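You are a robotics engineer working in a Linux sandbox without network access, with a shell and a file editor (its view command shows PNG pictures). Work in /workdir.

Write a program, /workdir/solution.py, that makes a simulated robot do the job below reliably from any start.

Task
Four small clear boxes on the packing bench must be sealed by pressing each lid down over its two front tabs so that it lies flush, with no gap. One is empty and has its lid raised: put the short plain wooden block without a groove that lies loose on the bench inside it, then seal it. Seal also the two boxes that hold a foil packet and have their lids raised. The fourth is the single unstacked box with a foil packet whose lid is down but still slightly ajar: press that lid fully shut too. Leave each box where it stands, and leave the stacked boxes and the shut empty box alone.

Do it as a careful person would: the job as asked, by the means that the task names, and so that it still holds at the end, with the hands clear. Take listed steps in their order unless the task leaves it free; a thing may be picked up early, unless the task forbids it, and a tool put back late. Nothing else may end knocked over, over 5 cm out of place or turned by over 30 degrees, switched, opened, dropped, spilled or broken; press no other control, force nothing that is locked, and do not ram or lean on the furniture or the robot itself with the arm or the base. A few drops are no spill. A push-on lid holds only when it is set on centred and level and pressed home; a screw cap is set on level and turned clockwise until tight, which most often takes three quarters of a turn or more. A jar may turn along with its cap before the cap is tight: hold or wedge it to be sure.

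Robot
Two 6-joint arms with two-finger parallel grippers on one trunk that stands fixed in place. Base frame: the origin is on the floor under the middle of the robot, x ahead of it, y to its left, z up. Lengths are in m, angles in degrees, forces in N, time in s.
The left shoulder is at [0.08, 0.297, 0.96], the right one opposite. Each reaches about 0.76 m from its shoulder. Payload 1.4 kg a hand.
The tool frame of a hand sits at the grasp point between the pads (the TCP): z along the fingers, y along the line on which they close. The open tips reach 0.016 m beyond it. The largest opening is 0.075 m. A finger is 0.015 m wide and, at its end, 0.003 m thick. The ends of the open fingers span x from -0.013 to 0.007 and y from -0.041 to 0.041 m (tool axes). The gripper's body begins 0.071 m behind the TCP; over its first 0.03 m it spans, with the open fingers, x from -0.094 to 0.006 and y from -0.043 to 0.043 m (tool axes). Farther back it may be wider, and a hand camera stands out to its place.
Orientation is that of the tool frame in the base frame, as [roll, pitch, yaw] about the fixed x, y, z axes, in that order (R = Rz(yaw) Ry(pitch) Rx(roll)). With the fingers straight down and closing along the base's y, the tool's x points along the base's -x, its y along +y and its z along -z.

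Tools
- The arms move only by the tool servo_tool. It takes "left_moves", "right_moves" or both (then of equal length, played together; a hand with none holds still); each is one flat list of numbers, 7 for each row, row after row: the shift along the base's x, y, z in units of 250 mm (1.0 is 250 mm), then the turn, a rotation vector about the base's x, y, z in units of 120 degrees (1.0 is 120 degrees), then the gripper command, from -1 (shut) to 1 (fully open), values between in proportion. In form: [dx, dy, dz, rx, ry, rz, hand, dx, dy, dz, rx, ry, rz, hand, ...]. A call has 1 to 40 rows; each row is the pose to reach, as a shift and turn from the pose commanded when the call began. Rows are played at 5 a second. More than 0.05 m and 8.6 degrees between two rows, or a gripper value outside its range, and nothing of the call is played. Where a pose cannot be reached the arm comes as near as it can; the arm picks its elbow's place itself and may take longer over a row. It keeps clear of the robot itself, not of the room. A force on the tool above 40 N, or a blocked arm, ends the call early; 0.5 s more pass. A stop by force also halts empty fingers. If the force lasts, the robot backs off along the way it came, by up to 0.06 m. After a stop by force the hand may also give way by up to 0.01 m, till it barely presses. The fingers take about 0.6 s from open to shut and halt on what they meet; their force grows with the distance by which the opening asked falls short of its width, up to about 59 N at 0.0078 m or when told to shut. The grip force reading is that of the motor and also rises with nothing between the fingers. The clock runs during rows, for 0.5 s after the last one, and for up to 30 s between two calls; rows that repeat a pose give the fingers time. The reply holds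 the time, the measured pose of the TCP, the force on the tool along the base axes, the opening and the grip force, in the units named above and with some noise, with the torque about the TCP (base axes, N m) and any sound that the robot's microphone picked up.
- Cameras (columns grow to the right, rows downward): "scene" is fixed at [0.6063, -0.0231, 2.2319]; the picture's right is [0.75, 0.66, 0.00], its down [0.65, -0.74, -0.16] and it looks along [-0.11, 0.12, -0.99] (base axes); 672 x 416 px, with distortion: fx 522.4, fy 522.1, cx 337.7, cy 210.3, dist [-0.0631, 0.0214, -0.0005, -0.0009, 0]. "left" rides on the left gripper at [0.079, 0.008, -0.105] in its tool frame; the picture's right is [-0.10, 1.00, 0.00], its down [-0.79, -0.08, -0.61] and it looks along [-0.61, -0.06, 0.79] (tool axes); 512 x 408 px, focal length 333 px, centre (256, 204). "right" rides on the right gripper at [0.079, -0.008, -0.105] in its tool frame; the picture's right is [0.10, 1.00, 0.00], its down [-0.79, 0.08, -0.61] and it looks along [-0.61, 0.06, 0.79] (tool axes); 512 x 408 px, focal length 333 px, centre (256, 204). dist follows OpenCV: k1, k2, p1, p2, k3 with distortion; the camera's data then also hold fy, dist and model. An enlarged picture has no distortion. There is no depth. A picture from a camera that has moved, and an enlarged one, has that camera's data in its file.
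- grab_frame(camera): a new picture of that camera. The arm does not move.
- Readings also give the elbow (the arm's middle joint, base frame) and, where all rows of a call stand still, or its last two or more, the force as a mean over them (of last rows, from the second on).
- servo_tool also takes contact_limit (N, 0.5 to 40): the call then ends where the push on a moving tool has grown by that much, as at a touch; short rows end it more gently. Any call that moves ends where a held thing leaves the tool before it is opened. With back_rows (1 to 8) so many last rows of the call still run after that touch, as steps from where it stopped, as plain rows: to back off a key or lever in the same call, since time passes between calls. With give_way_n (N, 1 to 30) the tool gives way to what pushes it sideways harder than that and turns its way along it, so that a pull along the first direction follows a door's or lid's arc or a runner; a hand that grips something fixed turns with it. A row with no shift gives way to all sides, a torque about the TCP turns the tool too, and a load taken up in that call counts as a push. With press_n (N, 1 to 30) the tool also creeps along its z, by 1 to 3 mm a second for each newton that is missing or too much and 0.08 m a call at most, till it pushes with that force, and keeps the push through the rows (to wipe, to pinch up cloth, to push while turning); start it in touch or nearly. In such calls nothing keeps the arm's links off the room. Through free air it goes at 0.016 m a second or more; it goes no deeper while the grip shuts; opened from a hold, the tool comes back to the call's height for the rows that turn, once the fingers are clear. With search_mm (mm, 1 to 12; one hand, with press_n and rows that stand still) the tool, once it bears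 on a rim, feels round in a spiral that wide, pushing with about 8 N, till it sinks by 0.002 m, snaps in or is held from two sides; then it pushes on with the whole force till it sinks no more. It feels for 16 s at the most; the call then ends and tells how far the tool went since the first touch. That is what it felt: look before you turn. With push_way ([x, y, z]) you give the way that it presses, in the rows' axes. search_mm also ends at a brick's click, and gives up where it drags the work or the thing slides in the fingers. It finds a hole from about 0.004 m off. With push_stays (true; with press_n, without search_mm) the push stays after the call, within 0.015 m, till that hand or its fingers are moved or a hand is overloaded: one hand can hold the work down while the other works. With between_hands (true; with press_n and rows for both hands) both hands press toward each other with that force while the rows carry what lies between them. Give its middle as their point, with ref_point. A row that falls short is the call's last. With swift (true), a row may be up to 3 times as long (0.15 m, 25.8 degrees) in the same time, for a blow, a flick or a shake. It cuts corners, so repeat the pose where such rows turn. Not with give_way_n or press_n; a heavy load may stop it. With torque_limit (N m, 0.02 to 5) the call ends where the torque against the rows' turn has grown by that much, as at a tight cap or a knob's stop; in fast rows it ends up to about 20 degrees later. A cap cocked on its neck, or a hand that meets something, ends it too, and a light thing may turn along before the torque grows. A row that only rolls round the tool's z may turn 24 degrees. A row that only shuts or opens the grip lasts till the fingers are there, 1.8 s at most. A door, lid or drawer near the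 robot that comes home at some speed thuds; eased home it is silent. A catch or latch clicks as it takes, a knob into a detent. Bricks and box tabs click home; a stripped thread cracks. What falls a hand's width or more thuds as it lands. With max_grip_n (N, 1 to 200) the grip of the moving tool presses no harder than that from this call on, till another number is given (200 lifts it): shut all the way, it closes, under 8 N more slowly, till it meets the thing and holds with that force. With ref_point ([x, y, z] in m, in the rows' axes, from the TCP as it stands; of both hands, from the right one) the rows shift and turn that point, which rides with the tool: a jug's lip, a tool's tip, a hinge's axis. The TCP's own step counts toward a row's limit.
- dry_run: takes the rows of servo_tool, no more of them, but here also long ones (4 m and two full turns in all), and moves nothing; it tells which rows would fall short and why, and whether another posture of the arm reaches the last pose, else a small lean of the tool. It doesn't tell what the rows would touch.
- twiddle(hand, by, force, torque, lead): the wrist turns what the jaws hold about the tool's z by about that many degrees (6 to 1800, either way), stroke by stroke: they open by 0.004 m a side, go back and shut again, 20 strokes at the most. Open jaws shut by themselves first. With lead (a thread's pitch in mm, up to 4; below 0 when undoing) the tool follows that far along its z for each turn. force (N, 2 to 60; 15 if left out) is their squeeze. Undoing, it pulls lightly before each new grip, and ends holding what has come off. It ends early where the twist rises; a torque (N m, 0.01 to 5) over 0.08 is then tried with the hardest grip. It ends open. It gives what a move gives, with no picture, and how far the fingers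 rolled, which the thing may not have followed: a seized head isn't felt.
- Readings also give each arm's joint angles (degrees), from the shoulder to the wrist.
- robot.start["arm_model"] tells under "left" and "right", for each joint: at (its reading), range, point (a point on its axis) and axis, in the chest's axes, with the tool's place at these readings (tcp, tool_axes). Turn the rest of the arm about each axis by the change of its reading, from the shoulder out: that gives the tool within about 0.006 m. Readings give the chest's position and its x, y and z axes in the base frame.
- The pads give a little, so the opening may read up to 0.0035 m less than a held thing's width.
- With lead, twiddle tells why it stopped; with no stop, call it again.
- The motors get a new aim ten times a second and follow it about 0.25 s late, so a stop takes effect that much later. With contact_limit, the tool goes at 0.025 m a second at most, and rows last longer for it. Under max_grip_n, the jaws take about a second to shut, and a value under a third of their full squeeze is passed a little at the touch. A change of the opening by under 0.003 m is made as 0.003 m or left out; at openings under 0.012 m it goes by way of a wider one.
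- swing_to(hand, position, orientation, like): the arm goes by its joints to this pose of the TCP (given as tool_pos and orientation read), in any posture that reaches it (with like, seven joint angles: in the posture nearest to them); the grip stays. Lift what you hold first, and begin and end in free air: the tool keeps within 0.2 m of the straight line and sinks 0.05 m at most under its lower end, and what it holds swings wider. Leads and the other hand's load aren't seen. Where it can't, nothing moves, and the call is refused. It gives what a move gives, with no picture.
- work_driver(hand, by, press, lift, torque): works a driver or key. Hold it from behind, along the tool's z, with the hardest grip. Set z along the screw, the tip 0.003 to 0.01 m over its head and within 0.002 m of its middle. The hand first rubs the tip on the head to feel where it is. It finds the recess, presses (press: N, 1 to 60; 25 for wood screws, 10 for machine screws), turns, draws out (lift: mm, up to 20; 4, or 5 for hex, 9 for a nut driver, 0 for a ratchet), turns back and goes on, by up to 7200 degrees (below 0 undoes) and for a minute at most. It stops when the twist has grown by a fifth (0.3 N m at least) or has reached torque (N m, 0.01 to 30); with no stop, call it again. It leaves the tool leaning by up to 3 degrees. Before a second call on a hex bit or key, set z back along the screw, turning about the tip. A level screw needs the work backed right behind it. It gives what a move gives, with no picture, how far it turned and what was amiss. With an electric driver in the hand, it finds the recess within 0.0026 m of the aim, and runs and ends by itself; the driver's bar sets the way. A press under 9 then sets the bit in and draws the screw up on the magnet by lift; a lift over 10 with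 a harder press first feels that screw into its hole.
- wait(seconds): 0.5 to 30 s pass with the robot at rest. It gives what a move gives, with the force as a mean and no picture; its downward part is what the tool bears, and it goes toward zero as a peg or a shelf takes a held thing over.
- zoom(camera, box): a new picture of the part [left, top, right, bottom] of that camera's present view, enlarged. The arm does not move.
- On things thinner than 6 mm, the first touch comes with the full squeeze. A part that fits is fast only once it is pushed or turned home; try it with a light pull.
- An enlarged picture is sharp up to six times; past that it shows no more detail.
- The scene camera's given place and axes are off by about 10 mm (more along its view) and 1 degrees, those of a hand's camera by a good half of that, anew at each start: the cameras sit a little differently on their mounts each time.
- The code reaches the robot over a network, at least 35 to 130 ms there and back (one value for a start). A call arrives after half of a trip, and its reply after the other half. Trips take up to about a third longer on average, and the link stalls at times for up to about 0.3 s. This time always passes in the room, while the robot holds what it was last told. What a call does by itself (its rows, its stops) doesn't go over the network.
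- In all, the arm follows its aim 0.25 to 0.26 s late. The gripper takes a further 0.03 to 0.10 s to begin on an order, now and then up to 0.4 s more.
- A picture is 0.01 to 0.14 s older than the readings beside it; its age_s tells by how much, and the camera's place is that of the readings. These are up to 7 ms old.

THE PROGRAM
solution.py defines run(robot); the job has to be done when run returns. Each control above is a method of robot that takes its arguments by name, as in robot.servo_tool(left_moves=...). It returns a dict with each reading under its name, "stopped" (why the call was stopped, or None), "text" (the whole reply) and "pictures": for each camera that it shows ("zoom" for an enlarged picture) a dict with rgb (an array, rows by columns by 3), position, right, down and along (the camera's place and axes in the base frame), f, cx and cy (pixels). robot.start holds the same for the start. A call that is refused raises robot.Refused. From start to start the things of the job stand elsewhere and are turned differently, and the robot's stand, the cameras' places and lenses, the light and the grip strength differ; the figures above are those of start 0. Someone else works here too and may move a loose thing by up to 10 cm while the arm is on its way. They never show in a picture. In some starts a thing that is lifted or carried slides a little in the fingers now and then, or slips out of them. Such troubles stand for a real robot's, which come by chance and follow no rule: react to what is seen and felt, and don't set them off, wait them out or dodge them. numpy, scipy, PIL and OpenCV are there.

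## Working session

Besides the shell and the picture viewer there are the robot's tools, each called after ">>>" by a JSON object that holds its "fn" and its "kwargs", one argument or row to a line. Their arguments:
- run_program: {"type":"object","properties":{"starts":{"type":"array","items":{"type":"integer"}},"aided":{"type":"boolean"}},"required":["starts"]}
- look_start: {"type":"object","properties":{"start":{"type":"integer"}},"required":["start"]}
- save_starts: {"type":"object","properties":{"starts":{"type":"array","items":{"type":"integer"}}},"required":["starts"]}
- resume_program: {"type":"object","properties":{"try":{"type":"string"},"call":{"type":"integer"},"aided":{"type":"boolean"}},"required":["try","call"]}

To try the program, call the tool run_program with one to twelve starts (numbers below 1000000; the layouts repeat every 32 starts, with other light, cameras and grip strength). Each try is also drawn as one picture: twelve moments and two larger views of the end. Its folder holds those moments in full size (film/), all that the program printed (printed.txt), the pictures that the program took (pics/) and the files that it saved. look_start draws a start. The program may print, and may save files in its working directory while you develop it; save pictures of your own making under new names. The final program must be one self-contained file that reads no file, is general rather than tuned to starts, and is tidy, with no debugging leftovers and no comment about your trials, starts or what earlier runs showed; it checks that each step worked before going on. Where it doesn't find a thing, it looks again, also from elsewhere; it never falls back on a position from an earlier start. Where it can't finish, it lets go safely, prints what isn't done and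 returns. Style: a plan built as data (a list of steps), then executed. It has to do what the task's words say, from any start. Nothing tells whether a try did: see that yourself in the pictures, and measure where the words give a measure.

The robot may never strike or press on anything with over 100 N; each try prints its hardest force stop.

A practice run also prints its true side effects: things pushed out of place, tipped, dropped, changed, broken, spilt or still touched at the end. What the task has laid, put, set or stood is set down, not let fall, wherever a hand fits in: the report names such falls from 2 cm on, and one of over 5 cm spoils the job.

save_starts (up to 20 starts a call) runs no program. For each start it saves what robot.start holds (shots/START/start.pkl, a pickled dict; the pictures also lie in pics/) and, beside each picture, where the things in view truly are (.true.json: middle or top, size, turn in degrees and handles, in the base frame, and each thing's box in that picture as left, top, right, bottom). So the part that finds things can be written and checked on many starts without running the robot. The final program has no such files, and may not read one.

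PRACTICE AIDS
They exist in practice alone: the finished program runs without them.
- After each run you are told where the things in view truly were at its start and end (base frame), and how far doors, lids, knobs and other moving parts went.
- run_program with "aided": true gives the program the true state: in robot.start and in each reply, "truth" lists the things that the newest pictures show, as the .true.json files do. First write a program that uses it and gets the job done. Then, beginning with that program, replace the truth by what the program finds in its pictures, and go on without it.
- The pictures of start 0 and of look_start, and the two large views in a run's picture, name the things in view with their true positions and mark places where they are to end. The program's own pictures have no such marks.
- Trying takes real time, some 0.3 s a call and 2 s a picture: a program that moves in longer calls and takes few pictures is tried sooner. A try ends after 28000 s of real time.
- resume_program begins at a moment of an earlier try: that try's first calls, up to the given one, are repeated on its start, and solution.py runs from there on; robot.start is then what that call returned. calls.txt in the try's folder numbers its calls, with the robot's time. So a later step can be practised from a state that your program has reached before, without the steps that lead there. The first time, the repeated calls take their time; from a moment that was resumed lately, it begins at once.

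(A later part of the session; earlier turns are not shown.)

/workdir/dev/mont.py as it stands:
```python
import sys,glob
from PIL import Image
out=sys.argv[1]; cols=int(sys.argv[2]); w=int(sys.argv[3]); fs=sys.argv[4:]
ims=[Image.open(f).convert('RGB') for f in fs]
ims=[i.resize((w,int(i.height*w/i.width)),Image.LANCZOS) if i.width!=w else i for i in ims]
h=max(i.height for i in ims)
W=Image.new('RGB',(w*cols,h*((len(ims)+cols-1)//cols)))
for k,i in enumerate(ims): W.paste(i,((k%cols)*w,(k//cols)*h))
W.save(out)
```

>>> {"fn": "run_program", "kwargs": {
  "starts": [500064,500028,500000,500066,500041,500027]
}}

```text
start 500064: the program ran to its end; ended at 450 s after 263 calls; force stops 1, the hardest at 40 N; side effects: spare box tipped; spare box was pushed out of place; box work was pushed out of place; picture: runs/031_start500064/film.png
truly, at the start (base frame, m): highest block of the red basin middle [0.498, -0.137, 0.771], turned -40.0 degrees; reserve clear box top [0.676, -0.028, 0.763], turned -41.0 degrees; reserve clear box lid middle [0.711, 0.013, 0.841], turned to 85.0 degrees (shut 0.0, open 175.0); top box of the fourth front stack from the left li middle [0.368, 0.288, 0.841], turned to 80.0 degrees (shut 0.0, open 175.0); top box of the third front stack from the left lid middle [0.521, 0.13, 0.841], turned to 80.0 degrees (shut 0.0, open 175.0); single packed box lid middle [0.749, 0.452, 0.801], turned to 3.8 degrees (shut 0.0, open 175.0); boxed foil packet middle [0.338, 0.253, 0.775], turned -41.0 degrees; top box of the fourth front stack from the left middle [0.334, 0.249, 0.773], turned -41.0 degrees; long foil scrap middle [0.324, 0.368, 0.761], its own corners [[0.295, 0.376, 0.76], [0.34, 0.343, 0.76], [0.353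, 0.361, 0.76], [0.309, 0.394, 0.76]], 100% lying open; empty clear box lid middle [0.405, 0.439, 0.794], turned to 0.0 degrees (shut 0.0, open 175.0); empty clear box middle [0.405, 0.439, 0.774], turned -132.0 degrees; used foil sheet middle [0.22, 0.481, 0.777], its own corners [[0.145, 0.472, 0.771], [0.248, 0.406, 0.763], [0.288, 0.485, 0.785], [0.198, 0.56, 0.79]], 100% lying open; used foil sheet middle [0.335, 0.548, 0.821], its own corners [[0.311, 0.505, 0.824], [0.371, 0.543, 0.828], [0.364, 0.599, 0.83], [0.291, 0.546, 0.822]], 100% lying open; crumpled foil wad middle [0.315, 0.511, 0.774], turned 14.0 degrees; teal flowered mat middle [0.513, 0.355, 0.762], its own corners [[0.396, 0.335, 0.762], [0.496, 0.238, 0.762], [0.628, 0.375, 0.762], [0.528, 0.471, 0.762]], 100% lying open; used foil sheet middle [0.344, 0.538, 0.788], its own corners [[0.255, 0.477, 0.792], [0.413, 0.504, 0.77], [0.448, 0.601, 0.789], [0.264, 0.572, 0.801]], 100% lying open
truly, at the end (base frame, m): highest block of the red basin middle [0.62, -0.161, 0.779], turned -18.0 degrees; reserve clear box lid middle [0.639, -0.094, 0.762], turned to 117.7 degrees (shut 0.0, open 175.0); top box of the fourth front stack from the left li middle [0.335, 0.25, 0.794], turned to -0.0 degrees (shut 0.0, open 175.0); top box of the third front stack from the left lid middle [0.489, 0.091, 0.794], turned to -0.0 degrees (shut 0.0, open 175.0); single packed box lid middle [0.753, 0.511, 0.796], turned to -0.0 degrees (shut 0.0, open 175.0); used foil sheet middle [0.125, 0.63, 0.799], its own corners [[0.119, 0.575, 0.799], [0.181, 0.631, 0.805], [0.141, 0.692, 0.788], [0.046, 0.616, 0.796]], 96% lying open; used foil sheet middle [0.229, 0.545, 0.799], its own corners [[0.162, 0.496, 0.771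], [0.3, 0.481, 0.803], [0.337, 0.586, 0.807], [0.124, 0.621, 0.814]], 90% lying open; used foil sheet middle [0.138, 0.517, 0.761], its own corners [[0.163, 0.612, 0.776], [0.059, 0.461, 0.737], [0.113, 0.421, 0.747], [0.216, 0.572, 0.788]], 100% lying open; crumpled foil wad middle [0.091, 0.62, 0.772], turned -41.0 degrees; used foil sheet middle [0.254, 0.59, 0.813], its own corners [[0.16, 0.575, 0.805], [0.338, 0.552, 0.812], [0.358, 0.611, 0.816], [0.153, 0.637, 0.811]], 99% lying open; used foil sheet middle [0.093, 0.675, 0.786], its own corners [[0.095, 0.618, 0.81], [0.157, 0.676, 0.797], [0.105, 0.76, 0.784], [0.006, 0.666, 0.787]], 92% lying open; used foil sheet middle [0.22, 0.481, 0.777], its own corners [[0.145, 0.472, 0.771], [0.248, 0.406, 0.763], [0.288, 0.485, 0.785], [0.198, 0.56, 0.79]], 100% lying open; long dark foil sheet across the heap's middle middle [0.269, 0.634, 0.819], its own corners [[0.148, 0.633, 0.816], [0.358, 0.569, 0.812], [0.399, 0.641, 0.816], [0.163, 0.697, 0.832]], 92% lying open; used foil sheet middle [0.021, 0.698, 0.782], its own corners [[0.018, 0.756, 0.77], [-0.035, 0.684, 0.795], [0.022, 0.638, 0.781], [0.078, 0.711, 0.767]], 100% lying open; used foil sheet middle [-0.029, 0.703, 0.788], its own corners [[-0.119, 0.686, 0.816], [0.009, 0.641, 0.77], [0.054, 0.722, 0.766], [-0.068, 0.763, 0.775]], 89% lying open; used foil sheet middle [0.335, 0.548, 0.821], its own corners [[0.311, 0.505, 0.824], [0.371, 0.543, 0.828], [0.364, 0.599, 0.83], [0.291, 0.546, 0.822]], 100% lying open
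truly, parts that move: reserve clear box lid turns from 0 (shut) to 175 (open) degrees: 85 at the start, 85 to 175 on the way, 117.7 at the end; top box of the fourth front stack from the left li turns from 0 (shut) to 175 (open) degrees: 80 at the start, -0 to 80 on the way, -0 at the end; top box of the third front stack from the left lid turns from 0 (shut) to 175 (open) degrees: 80 at the start, -0 to 80 on the way, -0 at the end; single packed box lid turns from 0 (shut) to 175 (open) degrees: 3.8 at the start, -0 to 3.8 on the way, -0 at the end; empty clear box lid turns from 0 (shut) to 175 (open) degrees: 0 at the start, 0 to 0 on the way, 0 at the end; stacked clear box lid turns from 0 (shut) to 175 (open) degrees: -0 at the start, -0 to -0 on the way, -0 at the end; stacked clear box lid turns from 0 (shut) to 175 (open) degrees: -0 at the start, -0 to -0 on the way, -0 at the end; stacked clear box lid turns from 0 (shut) to 175 (open) degrees: -0 at the start, -0 to -0 on the way, -0 at the end
done: look over the bench
done: put the block into the empty box
done: lower the lid of the empty box
could not press home the lid of the empty box: the box does not seem to be where it was
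the right arm did not finish its move (stopped in row 8 (right hand): the force on the tool passed its limit at 40 N (the readings are from after the stop); the commanded pose is now the measured one)
could not press home the lid of the empty box: the tabs did not click
could not press home the lid of the empty box: the tabs did not click
could not press home the lid of the empty box: the tabs did not click
could not press home the lid of the empty box: the tabs did not click
done: lower the lid of the first open box
done: press home the lid of the first open box
done: lower the lid of the second open box
done: press home the lid of the second open box
could not press home the lid of the ajar box: the tabs did not click
could not press home the lid of the ajar box: the tabs did not click
done: press home the lid of the ajar box
done: clear the hands
NOT DONE: press home the lid of the empty box

start 500028: the program ran to its end; ended at 219 s after 118 calls; force stops 0; side effects: box work was dropped, not set down; picture: runs/031_start500028/film.png
truly, at the start (base frame, m): highest block of the red basin middle [0.201, -0.072, 0.771], turned -83.0 degrees; reserve clear box top [0.359, -0.197, 0.763], turned -89.0 degrees; reserve clear box lid middle [0.413, -0.196, 0.841], turned to 85.0 degrees (shut 0.0, open 175.0); top box of the fourth front stack from the left li middle [0.393, 0.243, 0.841], turned to 80.0 degrees (shut 0.0, open 175.0); top box of the third front stack from the left lid middle [0.376, 0.023, 0.841], turned to 80.0 degrees (shut 0.0, open 175.0); single packed box lid middle [0.767, 0.065, 0.801], turned to 3.8 degrees (shut 0.0, open 175.0); reserve clear box middle [0.357, -0.197, 0.773], turned -89.0 degrees;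 boxed foil packet middle [0.347, 0.243, 0.775], turned -89.0 degrees; top box of the fourth front stack from the left middle [0.341, 0.243, 0.773], turned -89.0 degrees; boxed foil packet middle [0.324, 0.022, 0.775], turned -89.0 degrees; top box of the third front stack from the left middle [0.324, 0.022, 0.773], turned -89.0 degrees; square foil scrap middle [0.458, -0.168, 0.763], its own corners [[0.47, -0.15, 0.76], [0.438, -0.159, 0.76], [0.446, -0.186, 0.764], [0.478, -0.177, 0.765]], 100% lying open; loose foil packet middle [0.484, -0.102, 0.771], turned 0.0 degrees; half-round grooved block middle [0.572, -0.265, 0.9], turned 158.0 degrees; long foil scrap middle [0.424, 0.329, 0.761], its own corners [[0.41, 0.355, 0.76], [0.415, 0.3, 0.76], [0.438, 0.302, 0.76], [0.433, 0.357, 0.76]], 100% lying open; grooved block middle [0.585, -0.236, 0.869], turned -1.0 degrees
truly, at the end (base frame, m): highest block of the red basin middle [0.359, -0.2, 0.775], turned -92.0 degrees; reserve clear box top [0.359, -0.197, 0.763], turned -89.0 degrees; reserve clear box lid middle [0.358, -0.197, 0.794], turned to -0.0 degrees (shut 0.0, open 175.0); top box of the fourth front stack from the left li middle [0.342, 0.243, 0.794], turned to -0.0 degrees (shut 0.0, open 175.0); top box of the third front stack from the left lid middle [0.325, 0.022, 0.794], turned to -0.0 degrees (shut 0.0, open 175.0); single packed box lid middle [0.764, 0.099, 0.797], turned to -0.0 degrees (shut 0.0, open 175.0); used foil sheet middle [0.412, 0.567, 0.761], its own corners [[0.5, 0.611, 0.776], [0.318, 0.589, 0.737], [0.324, 0.523, 0.747], [0.505, 0.545, 0.788]], 100% lying open; used foil sheet middle [0.44, 0.481, 0.777], its own corners [[0.383, 0.531, 0.771], [0.402, 0.411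, 0.763], [0.487, 0.434, 0.785], [0.484, 0.55, 0.79]], 100% lying open
truly, parts that move: reserve clear box lid turns from 0 (shut) to 175 (open) degrees: 85 at the start, -0 to 85 on the way, -0 at the end; top box of the fourth front stack from the left li turns from 0 (shut) to 175 (open) degrees: 80 at the start, -0 to 80 on the way, -0 at the end; top box of the third front stack from the left lid turns from 0 (shut) to 175 (open) degrees: 80 at the start, -0 to 80 on the way, -0 at the end; single packed box lid turns from 0 (shut) to 175 (open) degrees: 3.8 at the start, -0 to 3.8 on the way, -0 at the end; empty clear box lid turns from 0 (shut) to 175 (open) degrees: 0 at the start, 0 to 0 on the way, 0 at the end; stacked clear box lid turns from 0 (shut) to 175 (open) degrees: -0 at the start, -0 to -0 on the way, -0 at the end; stacked clear box lid turns from 0 (shut) to 175 (open) degrees: -0 at the start, -0 to -0 on the way, -0 at the end; stacked clear box lid turns from 0 (shut) to 175 (open) degrees: -0 at the start, -0 to -0 on the way, -0 at the end
done: look over the bench
done: put the block into the empty box
done: lower the lid of the empty box
done: press home the lid of the empty box
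done: lower the lid of the first open box
done: press home the lid of the first open box
done: lower the lid of the second open box
done: press home the lid of the second open box
done: press home the lid of the ajar box
done: clear the hands

start 500000: the program ran to its end; ended at 240 s after 116 calls; force stops 0; side effects: none; picture: runs/031_start500000/film.png
truly, at the start (base frame, m): highest block of the red basin middle [0.498, -0.137, 0.771], turned -40.0 degrees; reserve clear box top [0.676, -0.028, 0.763], turned -41.0 degrees; reserve clear box lid middle [0.711, 0.013, 0.841], turned to 85.0 degrees (shut 0.0, open 175.0); top box of the fourth front stack from the left li middle [0.368, 0.288, 0.841], turned to 80.0 degrees (shut 0.0, open 175.0); top box of the third front stack from the left lid middle [0.521, 0.13, 0.841], turned to 80.0 degrees (shut 0.0, open 175.0); single packed box lid middle [0.749, 0.452, 0.801], turned to 3.8 degrees (shut 0.0, open 175.0); boxed foil packet middle [0.338, 0.253, 0.775], turned -41.0 degrees; top box of the fourth front stack from the left middle [0.334, 0.249, 0.773], turned -41.0 degrees; long foil scrap middle [0.324, 0.368, 0.761], its own corners [[0.295, 0.376, 0.76], [0.34, 0.343, 0.76], [0.353, 0.361, 0.76], [0.309, 0.394, 0.76]], 100% lying open; empty clear box lid middle [0.405, 0.439, 0.794], turned to 0.0 degrees (shut 0.0, open 175.0); empty clear box middle [0.405, 0.439, 0.774], turned -132.0 degrees; boxed foil packet middle [0.488, 0.09, 0.775], turned -41.0 degrees; top box of the third front stack from the left middle [0.488, 0.091, 0.773], turned -41.0 degrees; teal flowered mat middle [0.513, 0.355, 0.762], its own corners [[0.396, 0.335, 0.762], [0.496, 0.238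, 0.762], [0.628, 0.375, 0.762], [0.528, 0.471, 0.762]], 100% lying open; used foil sheet middle [0.22, 0.481, 0.777], its own corners [[0.145, 0.472, 0.771], [0.248, 0.406, 0.763], [0.288, 0.485, 0.785], [0.198, 0.56, 0.79]], 100% lying open; used foil sheet middle [0.335, 0.548, 0.821], its own corners [[0.311, 0.505, 0.824], [0.371, 0.543, 0.828], [0.364, 0.599, 0.83], [0.291, 0.546, 0.822]], 100% lying open
truly, at the end (base frame, m): highest block of the red basin middle [0.684, -0.016, 0.775], turned -40.0 degrees; reserve clear box top [0.676, -0.028, 0.763], turned -41.0 degrees; reserve clear box lid middle [0.675, -0.029, 0.794], turned to -0.0 degrees (shut 0.0, open 175.0); top box of the fourth front stack from the left li middle [0.335, 0.25, 0.794], turned to -0.0 degrees (shut 0.0, open 175.0); top box of the third front stack from the left lid middle [0.489, 0.092, 0.794], turned to -0.0 degrees (shut 0.0, open 175.0); single packed box lid middle [0.763, 0.463, 0.797], turned to -0.0 degrees (shut 0.0, open 175.0); used foil sheet middle [0.125, 0.63, 0.799], its own corners [[0.119, 0.575, 0.799], [0.181, 0.631, 0.805], [0.141, 0.692, 0.788], [0.046, 0.616, 0.796]], 96% lying open; used foil sheet middle [0.229, 0.545, 0.799], its own corners [[0.162, 0.496, 0.771], [0.3, 0.481, 0.803], [0.337, 0.586, 0.807], [0.124, 0.621, 0.814]], 90% lying open; used foil sheet middle [0.138, 0.517, 0.761], its own corners [[0.163, 0.612, 0.776], [0.059, 0.461, 0.737], [0.113, 0.421, 0.747], [0.216, 0.572, 0.788]], 100% lying open; used foil sheet middle [0.254, 0.59, 0.813], its own corners [[0.16, 0.575, 0.805], [0.338, 0.552, 0.812], [0.358, 0.611, 0.816], [0.153, 0.637, 0.811]], 99% lying open; used foil sheet middle [0.22, 0.481, 0.777], its own corners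 [[0.145, 0.472, 0.771], [0.248, 0.406, 0.763], [0.288, 0.485, 0.785], [0.198, 0.56, 0.79]], 100% lying open; used foil sheet middle [0.093, 0.675, 0.786], its own corners [[0.095, 0.618, 0.81], [0.157, 0.676, 0.797], [0.105, 0.76, 0.784], [0.006, 0.666, 0.787]], 92% lying open; long dark foil sheet across the heap's middle middle [0.269, 0.634, 0.819], its own corners [[0.148, 0.633, 0.816], [0.358, 0.569, 0.812], [0.399, 0.641, 0.816], [0.163, 0.697, 0.832]], 92% lying open; used foil sheet middle [0.335, 0.548, 0.821], its own corners [[0.311, 0.505, 0.824], [0.371, 0.543, 0.828], [0.364, 0.599, 0.83], [0.291, 0.546, 0.822]], 100% lying open; used foil sheet middle [-0.029, 0.703, 0.788], its own corners [[-0.119, 0.686, 0.816], [0.009, 0.641, 0.77], [0.054, 0.722, 0.766], [-0.068, 0.763, 0.775]], 89% lying open; used foil sheet middle [0.344, 0.538, 0.788], its own corners [[0.255, 0.477, 0.792], [0.413, 0.504, 0.77], [0.448, 0.601, 0.789], [0.264, 0.572, 0.801]], 100% lying open
truly, parts that move: reserve clear box lid turns from 0 (shut) to 175 (open) degrees: 85 at the start, -0 to 85 on the way, -0 at the end; top box of the fourth front stack from the left li turns from 0 (shut) to 175 (open) degrees: 80 at the start, -0 to 80 on the way, -0 at the end; top box of the third front stack from the left lid turns from 0 (shut) to 175 (open) degrees: 80 at the start, -0 to 83.4 on the way, -0 at the end; single packed box lid turns from 0 (shut) to 175 (open) degrees: 3.8 at the start, -0 to 3.8 on the way, -0 at the end; empty clear box lid turns from 0 (shut) to 175 (open) degrees: 0 at the start, 0 to 0 on the way, 0 at the end; stacked clear box lid turns from 0 (shut) to 175 (open) degrees: -0 at the start, -0 to -0 on the way, -0 at the end; stacked clear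 box lid turns from 0 (shut) to 175 (open) degrees: -0 at the start, -0 to -0 on the way, -0 at the end; stacked clear box lid turns from 0 (shut) to 175 (open) degrees: -0 at the start, -0 to -0 on the way, -0 at the end
done: look over the bench
done: put the block into the empty box
done: lower the lid of the empty box
done: press home the lid of the empty box
done: lower the lid of the first open box
done: press home the lid of the first open box
done: lower the lid of the second open box
done: press home the lid of the second open box
done: press home the lid of the ajar box
done: clear the hands

start 500066: the program ran to its end; ended at 242 s after 117 calls; force stops 0; side effects: none; picture: runs/031_start500066/film.png
truly, at the start (base frame, m): highest block of the red basin middle [0.569, -0.209, 0.771], turned 89.0 degrees; reserve clear box top [0.661, -0.09, 0.763], turned -49.0 degrees; reserve clear box lid middle [0.701, -0.055, 0.841], turned to 85.0 degrees (shut 0.0, open 175.0); top box of the fourth front stack from the left li middle [0.402, 0.268, 0.841], turned to 80.0 degrees (shut 0.0, open 175.0); top box of the third front stack from the left lid middle [0.531, 0.089, 0.841], turned to 80.0 degrees (shut 0.0, open 175.0); single packed box lid middle [0.803, 0.374, 0.801], turned to 3.8 degrees (shut 0.0, open 175.0); boxed foil packet middle [0.367, 0.238, 0.775], turned -49.0 degrees; top box of the fourth front stack from the left middle [0.363, 0.235, 0.773], turned -49.0 degrees; long foil scrap middle [0.371, 0.354, 0.761], its own corners [[0.344, 0.365, 0.76], [0.382, 0.326, 0.76], [0.399, 0.342, 0.76], [0.36, 0.381, 0.76]], 100% lying open; empty clear box lid middle [0.461, 0.411, 0.794], turned to 0.0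 degrees (shut 0.0, open 175.0); boxed foil packet middle [0.492, 0.055, 0.775], turned -49.0 degrees; empty clear box middle [0.461, 0.412, 0.774], turned -140.0 degrees; top box of the third front stack from the left middle [0.492, 0.055, 0.773], turned -49.0 degrees; used foil sheet middle [0.284, 0.481, 0.777], its own corners [[0.209, 0.482, 0.771], [0.301, 0.402, 0.763], [0.352, 0.475, 0.785], [0.274, 0.562, 0.79]], 100% lying open; teal flowered mat middle [0.556, 0.313, 0.762], its own corners [[0.437, 0.31, 0.762], [0.522, 0.2, 0.762], [0.673, 0.316, 0.762], [0.588, 0.426, 0.762]], 100% lying open; crumpled foil wad middle [0.382, 0.496, 0.774], turned 6.0 degrees
truly, at the end (base frame, m): highest block of the red basin middle [0.669, -0.081, 0.775], turned 130.0 degrees; reserve clear box top [0.661, -0.09, 0.763], turned -49.0 degrees; reserve clear box lid middle [0.66, -0.091, 0.794], turned to -0.0 degrees (shut 0.0, open 175.0); top box of the fourth front stack from the left li middle [0.364, 0.235, 0.794], turned to -0.0 degrees (shut 0.0, open 175.0); top box of the third front stack from the left lid middle [0.493, 0.056, 0.794], turned to -0.0 degrees (shut 0.0, open 175.0); single packed box lid middle [0.81, 0.39, 0.797], turned to -0.0 degrees (shut 0.0, open 175.0); used foil sheet middle [0.212, 0.642, 0.799], its own corners [[0.199, 0.589, 0.799], [0.268, 0.635, 0.805], [0.237, 0.701, 0.788], [0.132, 0.64, 0.796]], 96% lying open; used foil sheet middle [0.208, 0.528, 0.761], its own corners [[0.247, 0.618, 0.776], [0.122, 0.484, 0.737], [0.169, 0.437, 0.747], [0.294, 0.571, 0.788]], 100% lying open; used foil sheet middle [0.187, 0.691, 0.786], its own corners [[0.181, 0.635, 0.81], [0.251, 0.683, 0.797], [0.211, 0.773, 0.784], [0.1,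 0.695, 0.787]], 92% lying open; used foil sheet middle [0.07, 0.737, 0.788], its own corners [[-0.02, 0.733, 0.816], [0.099, 0.669, 0.77], [0.155, 0.744, 0.766], [0.041, 0.802, 0.775]], 89% lying open; used foil sheet middle [0.12, 0.724, 0.782], its own corners [[0.125, 0.782, 0.77], [0.062, 0.719, 0.795], [0.111, 0.665, 0.781], [0.177, 0.729, 0.767]], 100% lying open; used foil sheet middle [0.303, 0.543, 0.799], its own corners [[0.229, 0.504, 0.771], [0.364, 0.469, 0.803], [0.416, 0.567, 0.807], [0.209, 0.633, 0.814]], 90% lying open; used foil sheet middle [0.284, 0.481, 0.777], its own corners [[0.209, 0.482, 0.771], [0.301, 0.402, 0.763], [0.352, 0.475, 0.785], [0.274, 0.562, 0.79]], 100% lying open; used foil sheet middle [0.334, 0.584, 0.813], its own corners [[0.239, 0.583, 0.805], [0.412, 0.534, 0.812], [0.44, 0.589, 0.816], [0.241, 0.644, 0.811]], 99% lying open; long dark foil sheet across the heap's middle middle [0.355, 0.625, 0.819], its own corners [[0.235, 0.641, 0.816], [0.433, 0.547, 0.812], [0.485, 0.613, 0.816], [0.259, 0.703, 0.832]], 92% lying open; used foil sheet middle [0.159, 0.791, 0.789], its own corners [[0.079, 0.771, 0.788], [0.24, 0.783, 0.778], [0.239, 0.811, 0.787], [0.078, 0.8, 0.78]], 91% lying open
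truly, parts that move: reserve clear box lid turns from 0 (shut) to 175 (open) degrees: 85 at the start, -0 to 85 on the way, -0 at the end; top box of the fourth front stack from the left li turns from 0 (shut) to 175 (open) degrees: 80 at the start, -0 to 80 on the way, -0 at the end; top box of the third front stack from the left lid turns from 0 (shut) to 175 (open) degrees: 80 at the start, -0 to 80 on the way, -0 at the end; single packed box lid turns from 0 (shut) to 175 (open) degrees: 3.8 at the start, -0 to 3.8 on the way, -0 at the end; empty clear box lid turns from 0 (shut) to 175 (open) degrees: 0 at the start, 0 to 0 on the way, 0 at the end; stacked clear box lid turns from 0 (shut) to 175 (open) degrees: -0 at the start, -0 to -0 on the way, -0 at the end; stacked clear box lid turns from 0 (shut) to 175 (open) degrees: -0 at the start, -0 to -0 on the way, -0 at the end; stacked clear box lid turns from 0 (shut) to 175 (open) degrees: -0 at the start, -0 to -0 on the way, -0 at the end
done: look over the bench
done: put the block into the empty box
done: lower the lid of the empty box
done: press home the lid of the empty box
done: lower the lid of the first open box
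done: press home the lid of the first open box
done: lower the lid of the second open box
done: press home the lid of the second open box
done: press home the lid of the ajar box
done: clear the hands

start 500041: the program ran to its end; ended at 227 s after 116 calls; force stops 0; side effects: none; picture: runs/031_start500041/film.png
truly, at the start (base frame, m): highest block of the red basin middle [0.247, -0.077, 0.771], turned 79.0 degrees; reserve clear box top [0.334, -0.221, 0.763], turned -142.0 degrees; reserve clear box lid middle [0.367, -0.263, 0.841], turned to 85.0 degrees (shut 0.0, open 175.0); top box of the fourth front stack from the left li middle [0.704, 0.021, 0.841], turned to 80.0 degrees (shut 0.0, open 175.0); top box of the third front stack from the left lid middle [0.519, -0.1, 0.841], turned to 80.0 degrees (shut 0.0, open 175.0); single packed box lid middle [0.79, -0.385, 0.801], turned to 3.8 degrees (shut 0.0, open 175.0); half-round grooved block middle [0.309, -0.458, 0.9], turned -153.0 degrees; grooved block middle [0.311, -0.451, 0.883], turned -147.0 degrees; half-round grooved block middle [0.41, -0.431, 0.9], turned 105.0 degrees; half-round grooved block middle [0.385, -0.447, 0.882], turned 94.0 degrees; reserve clear box middle [0.333, -0.219, 0.773], turned -142.0 degrees; grooved block middle [0.44, -0.423, 0.869], turned -54.0 degrees; grooved block middle [0.437, -0.444, 0.895], turned -75.0 degrees; grooved block middle [0.384, -0.465, 0.865], turned -70.0 degrees; grooved block middle [0.438, -0.426, 0.847], turned -50.0 degrees; square foil scrap middle [0.417, -0.281, 0.763], its own corners [[0.439, -0.28, 0.76], [0.412, -0.26, 0.76], [0.395, -0.283, 0.764], [0.422, -0.303, 0.765]], 100% lying open
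truly, at the end (base frame, m): highest block of the red basin middle [0.332, -0.227, 0.775], turned 36.0 degrees; reserve clear box top [0.334, -0.221, 0.763], turned -142.0 degrees; reserve clear box lid middle [0.333, -0.22, 0.794], turned to -0.0 degrees (shut 0.0, open 175.0); top box of the fourth front stack from the left li middle [0.672, 0.06, 0.794], turned to -0.0 degrees (shut 0.0, open 175.0); top box of the third front stack from the left lid middle [0.487, -0.06, 0.794], turned to -0.0 degrees (shut 0.0, open 175.0); single packed box lid middle [0.793, -0.4, 0.797], turned to -0.0 degrees (shut 0.0, open 175.0); half-round grooved block middle [0.216, -0.613, 0.894], turned -156.0 degrees; half-round grooved block middle [0.233, -0.565, 0.887], turned -149.0 degrees; grooved block middle [0.233, -0.534, 0.885], turned -162.0 degrees; grooved block middle [0.222, -0.606, 0.878], turned -149.0 degrees; grooved block middle [0.174, -0.597, 0.847], turned 100.0 degrees; grooved block middle [0.233, -0.633, 0.881], turned -149.0 degrees; half-round grooved block middle [0.222, -0.592, 0.848], turned -62.0 degrees; grooved block middle [0.224, -0.694, 0.891], turned 104.0 degrees; half-round grooved block middle [0.276, -0.542, 0.877], turned -122.0 degrees; grooved block middle [0.263, -0.563, 0.847], turned -52.0 degrees
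truly, parts that move: reserve clear box lid turns from 0 (shut) to 175 (open) degrees: 85 at the start, -0 to 85 on the way, -0 at the end; top box of the fourth front stack from the left li turns from 0 (shut) to 175 (open) degrees: 80 at the start, -0 to 80 on the way, -0 at the end; top box of the third front stack from the left lid turns from 0 (shut) to 175 (open) degrees: 80 at the start, -0 to 80 on the way, -0 at the end; single packed box lid turns from 0 (shut) to 175 (open) degrees: 3.8 at the start, -0 to 3.8 on the way, -0 at the end; empty clear box lid turns from 0 (shut) to 175 (open) degrees: 0 at the start, 0 to 0 on the way, 0 at the end; stacked clear box lid turns from 0 (shut) to 175 (open) degrees: -0 at the start, -0 to -0 on the way, -0 at the end; stacked clear box lid turns from 0 (shut) to 175 (open) degrees: -0 at the start, -0 to -0 on the way, -0 at the end; stacked clear box lid turns from 0 (shut) to 175 (open) degrees: -0 at the start, -0 to -0 on the way, -0 at the end
done: look over the bench
done: put the block into the empty box
done: lower the lid of the empty box
done: press home the lid of the empty box
done: lower the lid of the first open box
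done: press home the lid of the first open box
done: lower the lid of the second open box
done: press home the lid of the second open box
done: press home the lid of the ajar box
done: clear the hands

start 500027: the program ran to its end; ended at 209 s after 116 calls; force stops 0; side effects: none; picture: runs/031_start500027/film.png
truly, at the start (base frame, m): highest block of the red basin middle [0.235, -0.105, 0.771], turned 95.0 degrees; reserve clear box top [0.379, -0.165, 0.763], turned -92.0 degrees; reserve clear box lid middle [0.433, -0.167, 0.841], turned to 85.0 degrees (shut 0.0, open 175.0); top box of the fourth front stack from the left li middle [0.435, 0.273, 0.841], turned to 80.0 degrees (shut 0.0, open 175.0); top box of the third front stack from the left lid middle [0.407, 0.054, 0.841], turned to 80.0 degrees (shut 0.0, open 175.0); single packed box lid middle [0.8, 0.076, 0.801], turned to 3.8 degrees (shut 0.0, open 175.0); boxed foil packet middle [0.355, 0.056, 0.775], turned -92.0 degrees; top box of the third front stack from the left middle [0.356, 0.056, 0.773], turned -92.0 degrees; boxed foil packet middle [0.389, 0.275, 0.775], turned -92.0 degrees; reserve clear box middle [0.377, -0.165, 0.773], turned -92.0 degrees; top box of the fourth front stack from the left middle [0.384, 0.275, 0.773], turned -92.0 degrees; square foil scrap middle [0.479, -0.141, 0.763], its own corners [[0.492, -0.123, 0.76], [0.459, -0.131, 0.76], [0.465, -0.158, 0.764], [0.498, -0.151, 0.765]], 100% lying open; loose foil packet middle [0.508, -0.077, 0.771], turned -3.0 degrees; long foil scrap middle [0.472, 0.357, 0.761], its own corners [[0.459, 0.384, 0.76], [0.461, 0.329, 0.76], [0.484, 0.33, 0.76], [0.482, 0.385, 0.76]], 100%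 lying open; blue flowered mat middle [0.571, 0.051, 0.762], its own corners [[0.486, 0.133, 0.762], [0.471, -0.011, 0.762], [0.655, -0.03, 0.762], [0.669, 0.114, 0.762]], 100% lying open; teal flowered mat middle [0.578, 0.201, 0.762], its own corners [[0.489, 0.28, 0.762], [0.476, 0.142, 0.762], [0.665, 0.123, 0.762], [0.679, 0.261, 0.762]], 100% lying open
truly, at the end (base frame, m): highest block of the red basin middle [0.383, -0.165, 0.775], turned 90.0 degrees; reserve clear box top [0.379, -0.165, 0.763], turned -92.0 degrees; reserve clear box lid middle [0.378, -0.165, 0.794], turned to -0.0 degrees (shut 0.0, open 175.0); top box of the fourth front stack from the left li middle [0.385, 0.275, 0.794], turned to -0.0 degrees (shut 0.0, open 175.0); top box of the third front stack from the left lid middle [0.356, 0.056, 0.794], turned to -0.0 degrees (shut 0.0, open 175.0); single packed box lid middle [0.801, 0.077, 0.797], turned to -0.0 degrees (shut 0.0, open 175.0)
truly, parts that move: reserve clear box lid turns from 0 (shut) to 175 (open) degrees: 85 at the start, -0 to 85 on the way, -0 at the end; top box of the fourth front stack from the left li turns from 0 (shut) to 175 (open) degrees: 80 at the start, 0 to 80 on the way, -0 at the end; top box of the third front stack from the left lid turns from 0 (shut) to 175 (open) degrees: 80 at the start, -0 to 80 on the way, -0 at the end; single packed box lid turns from 0 (shut) to 175 (open) degrees: 3.8 at the start, -0 to 3.8 on the way, -0 at the end; empty clear box lid turns from 0 (shut) to 175 (open) degrees: 0 at the start, 0 to 0 on the way, 0 at the end; stacked clear box lid turns from 0 (shut) to 175 (open) degrees: -0 at the start, -0 to -0 on the way, -0 at the end; stacked clear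 box lid turns from 0 (shut) to 175 (open) degrees: -0 at the start, -0 to -0 on the way, -0 at the end; stacked clear box lid turns from 0 (shut) to 175 (open) degrees: -0 at the start, -0 to -0 on the way, -0 at the end
done: look over the bench
done: put the block into the empty box
done: lower the lid of the empty box
done: press home the lid of the empty box
done: lower the lid of the first open box
done: press home the lid of the first open box
done: lower the lid of the second open box
done: press home the lid of the second open box
done: press home the lid of the ajar box
done: clear the hands
```

View /workdir/runs/031_start500064/film.png

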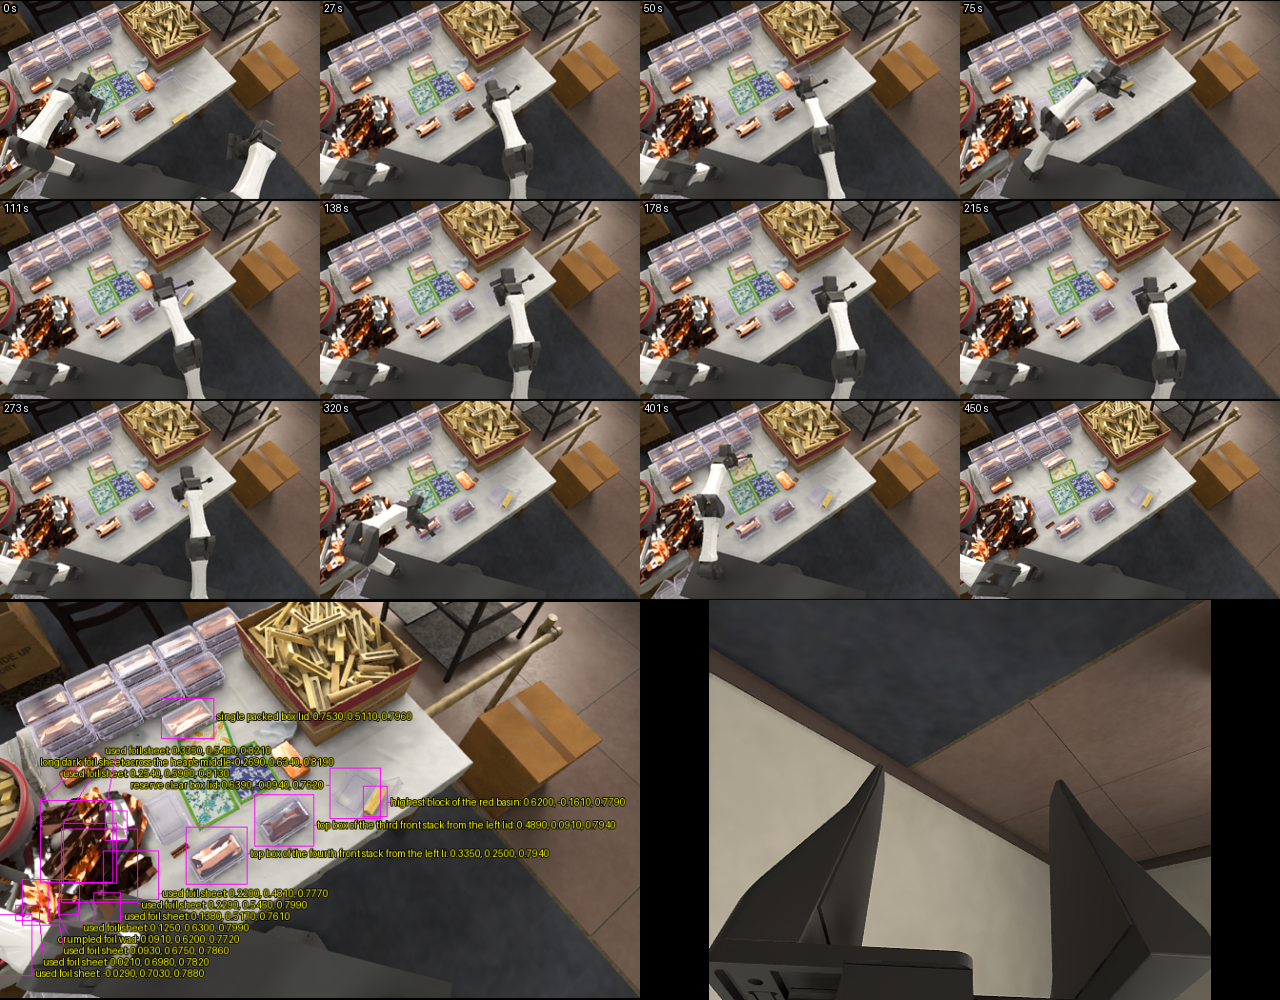

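```bash
cd /workdir && ls runs/031_start500064; sed -n 48,85p runs/031_start500064/calls.txt | cut -c1-200; ls runs/031_start500064/pics/*.png | xargs -n1 basename | grep -v zoom | tr '\n' ' '
```

```text
calls.txt
film
film.png
pics
printed.txt
solution.py
48 86.3 s servo_tool
49 93.7 s servo_tool
50 96.2 s servo_tool
51 103.4 s servo_tool
52 110.6 s servo_tool
53 110.6 s grab_frame
54 110.7 s zoom
55 115.0 s servo_tool
56 116.9 s servo_tool
57 117.0 s grab_frame
58 119.2 s servo_tool
59 127.4 s servo_tool
60 127.5 s zoom
61 127.5 s zoom
62 127.6 s zoom
63 127.7 s zoom
64 127.7 s zoom
65 127.8 s zoom
66 127.8 s zoom
67 127.9 s zoom
68 128.0 s zoom
69 138.0 s servo_tool
70 138.0 s grab_frame
71 138.1 s zoom
72 141.0 s servo_tool
73 143.0 s servo_tool
74 143.1 s grab_frame
75 144.9 s servo_tool
76 145.9 s servo_tool
77 146.8 s servo_tool
78 149.2 s servo_tool
79 151.6 s servo_tool
80 154.3 s servo_tool
81 156.3 s servo_tool
82 157.5 s servo_tool
83 159.9 s servo_tool
84 167.1 s servo_tool
85 167.1 s zoom
000_left.png 000_right.png 000_scene.png 015_right.png 019_right.png 021_right.png 027_right.png 031_right.png 034_right.png 036_right.png 046_right.png 052_left.png 057_left.png 067_right.png 072_right.png 087_right.png 091_right.png 116_right.png 119_right.png 124_right.png 144_right.png 147_right.png 151_right.png 171_right.png 175_right.png 179_right.png 188_right.png 191_right.png 195_right.png 206_left.png 210_left.png 217_left.png 221_left.png 230_left.png 234_left.png 255_left.png 258_left.png 262_left.png 282_left.png 285_left.png 290_left.png # notes (dev only)
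```

```bash
cd /workdir && sed -n 14,54p runs/031_start500064/calls.txt | tr '\n' ';'; cd runs/031_start500064/pics; python /workdir/dev/mont.py /tmp/a.png 4 400 034_right.png 036_right.png 046_right.png 052_left.png 057_left.png 067_right.png 072_right.png 087_right.png 091_right.png 116_right.png 119_right.png 124_right.png; ls ../film
```

```text
14 21.4 s zoom;15 26.7 s servo_tool;16 26.8 s grab_frame;17 30.3 s servo_tool;18 30.4 s grab_frame;19 31.8 s servo_tool;20 33.2 s servo_tool;21 34.4 s servo_tool;22 35.6 s servo_tool;23 35.6 s grab_frame;24 37.3 s servo_tool;25 38.5 s servo_tool;26 38.5 s grab_frame;27 44.1 s servo_tool;28 44.2 s grab_frame;29 45.9 s servo_tool;30 45.9 s grab_frame;31 47.5 s servo_tool;32 48.7 s servo_tool;33 50.0 s servo_tool;34 51.6 s servo_tool;35 54.2 s servo_tool;36 55.8 s servo_tool;37 58.0 s servo_tool;38 58.0 s grab_frame;39 58.1 s zoom;40 68.1 s servo_tool;41 74.8 s servo_tool;42 74.8 s grab_frame;43 74.9 s zoom;44 81.4 s servo_tool;45 83.2 s servo_tool;46 83.2 s grab_frame;47 84.9 s servo_tool;48 86.3 s servo_tool;49 93.7 s servo_tool;50 96.2 s servo_tool;51 103.4 s servo_tool;52 110.6 s servo_tool;53 110.6 s grab_frame;54 110.7 s zoom;00_0s.png
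01_27s.png
02_50s.png
03_75s.png
04_111s.png
05_138s.png
06_178s.png
07_215s.png
08_273s.png
09_320s.png
10_401s.png
11_450s.png
```

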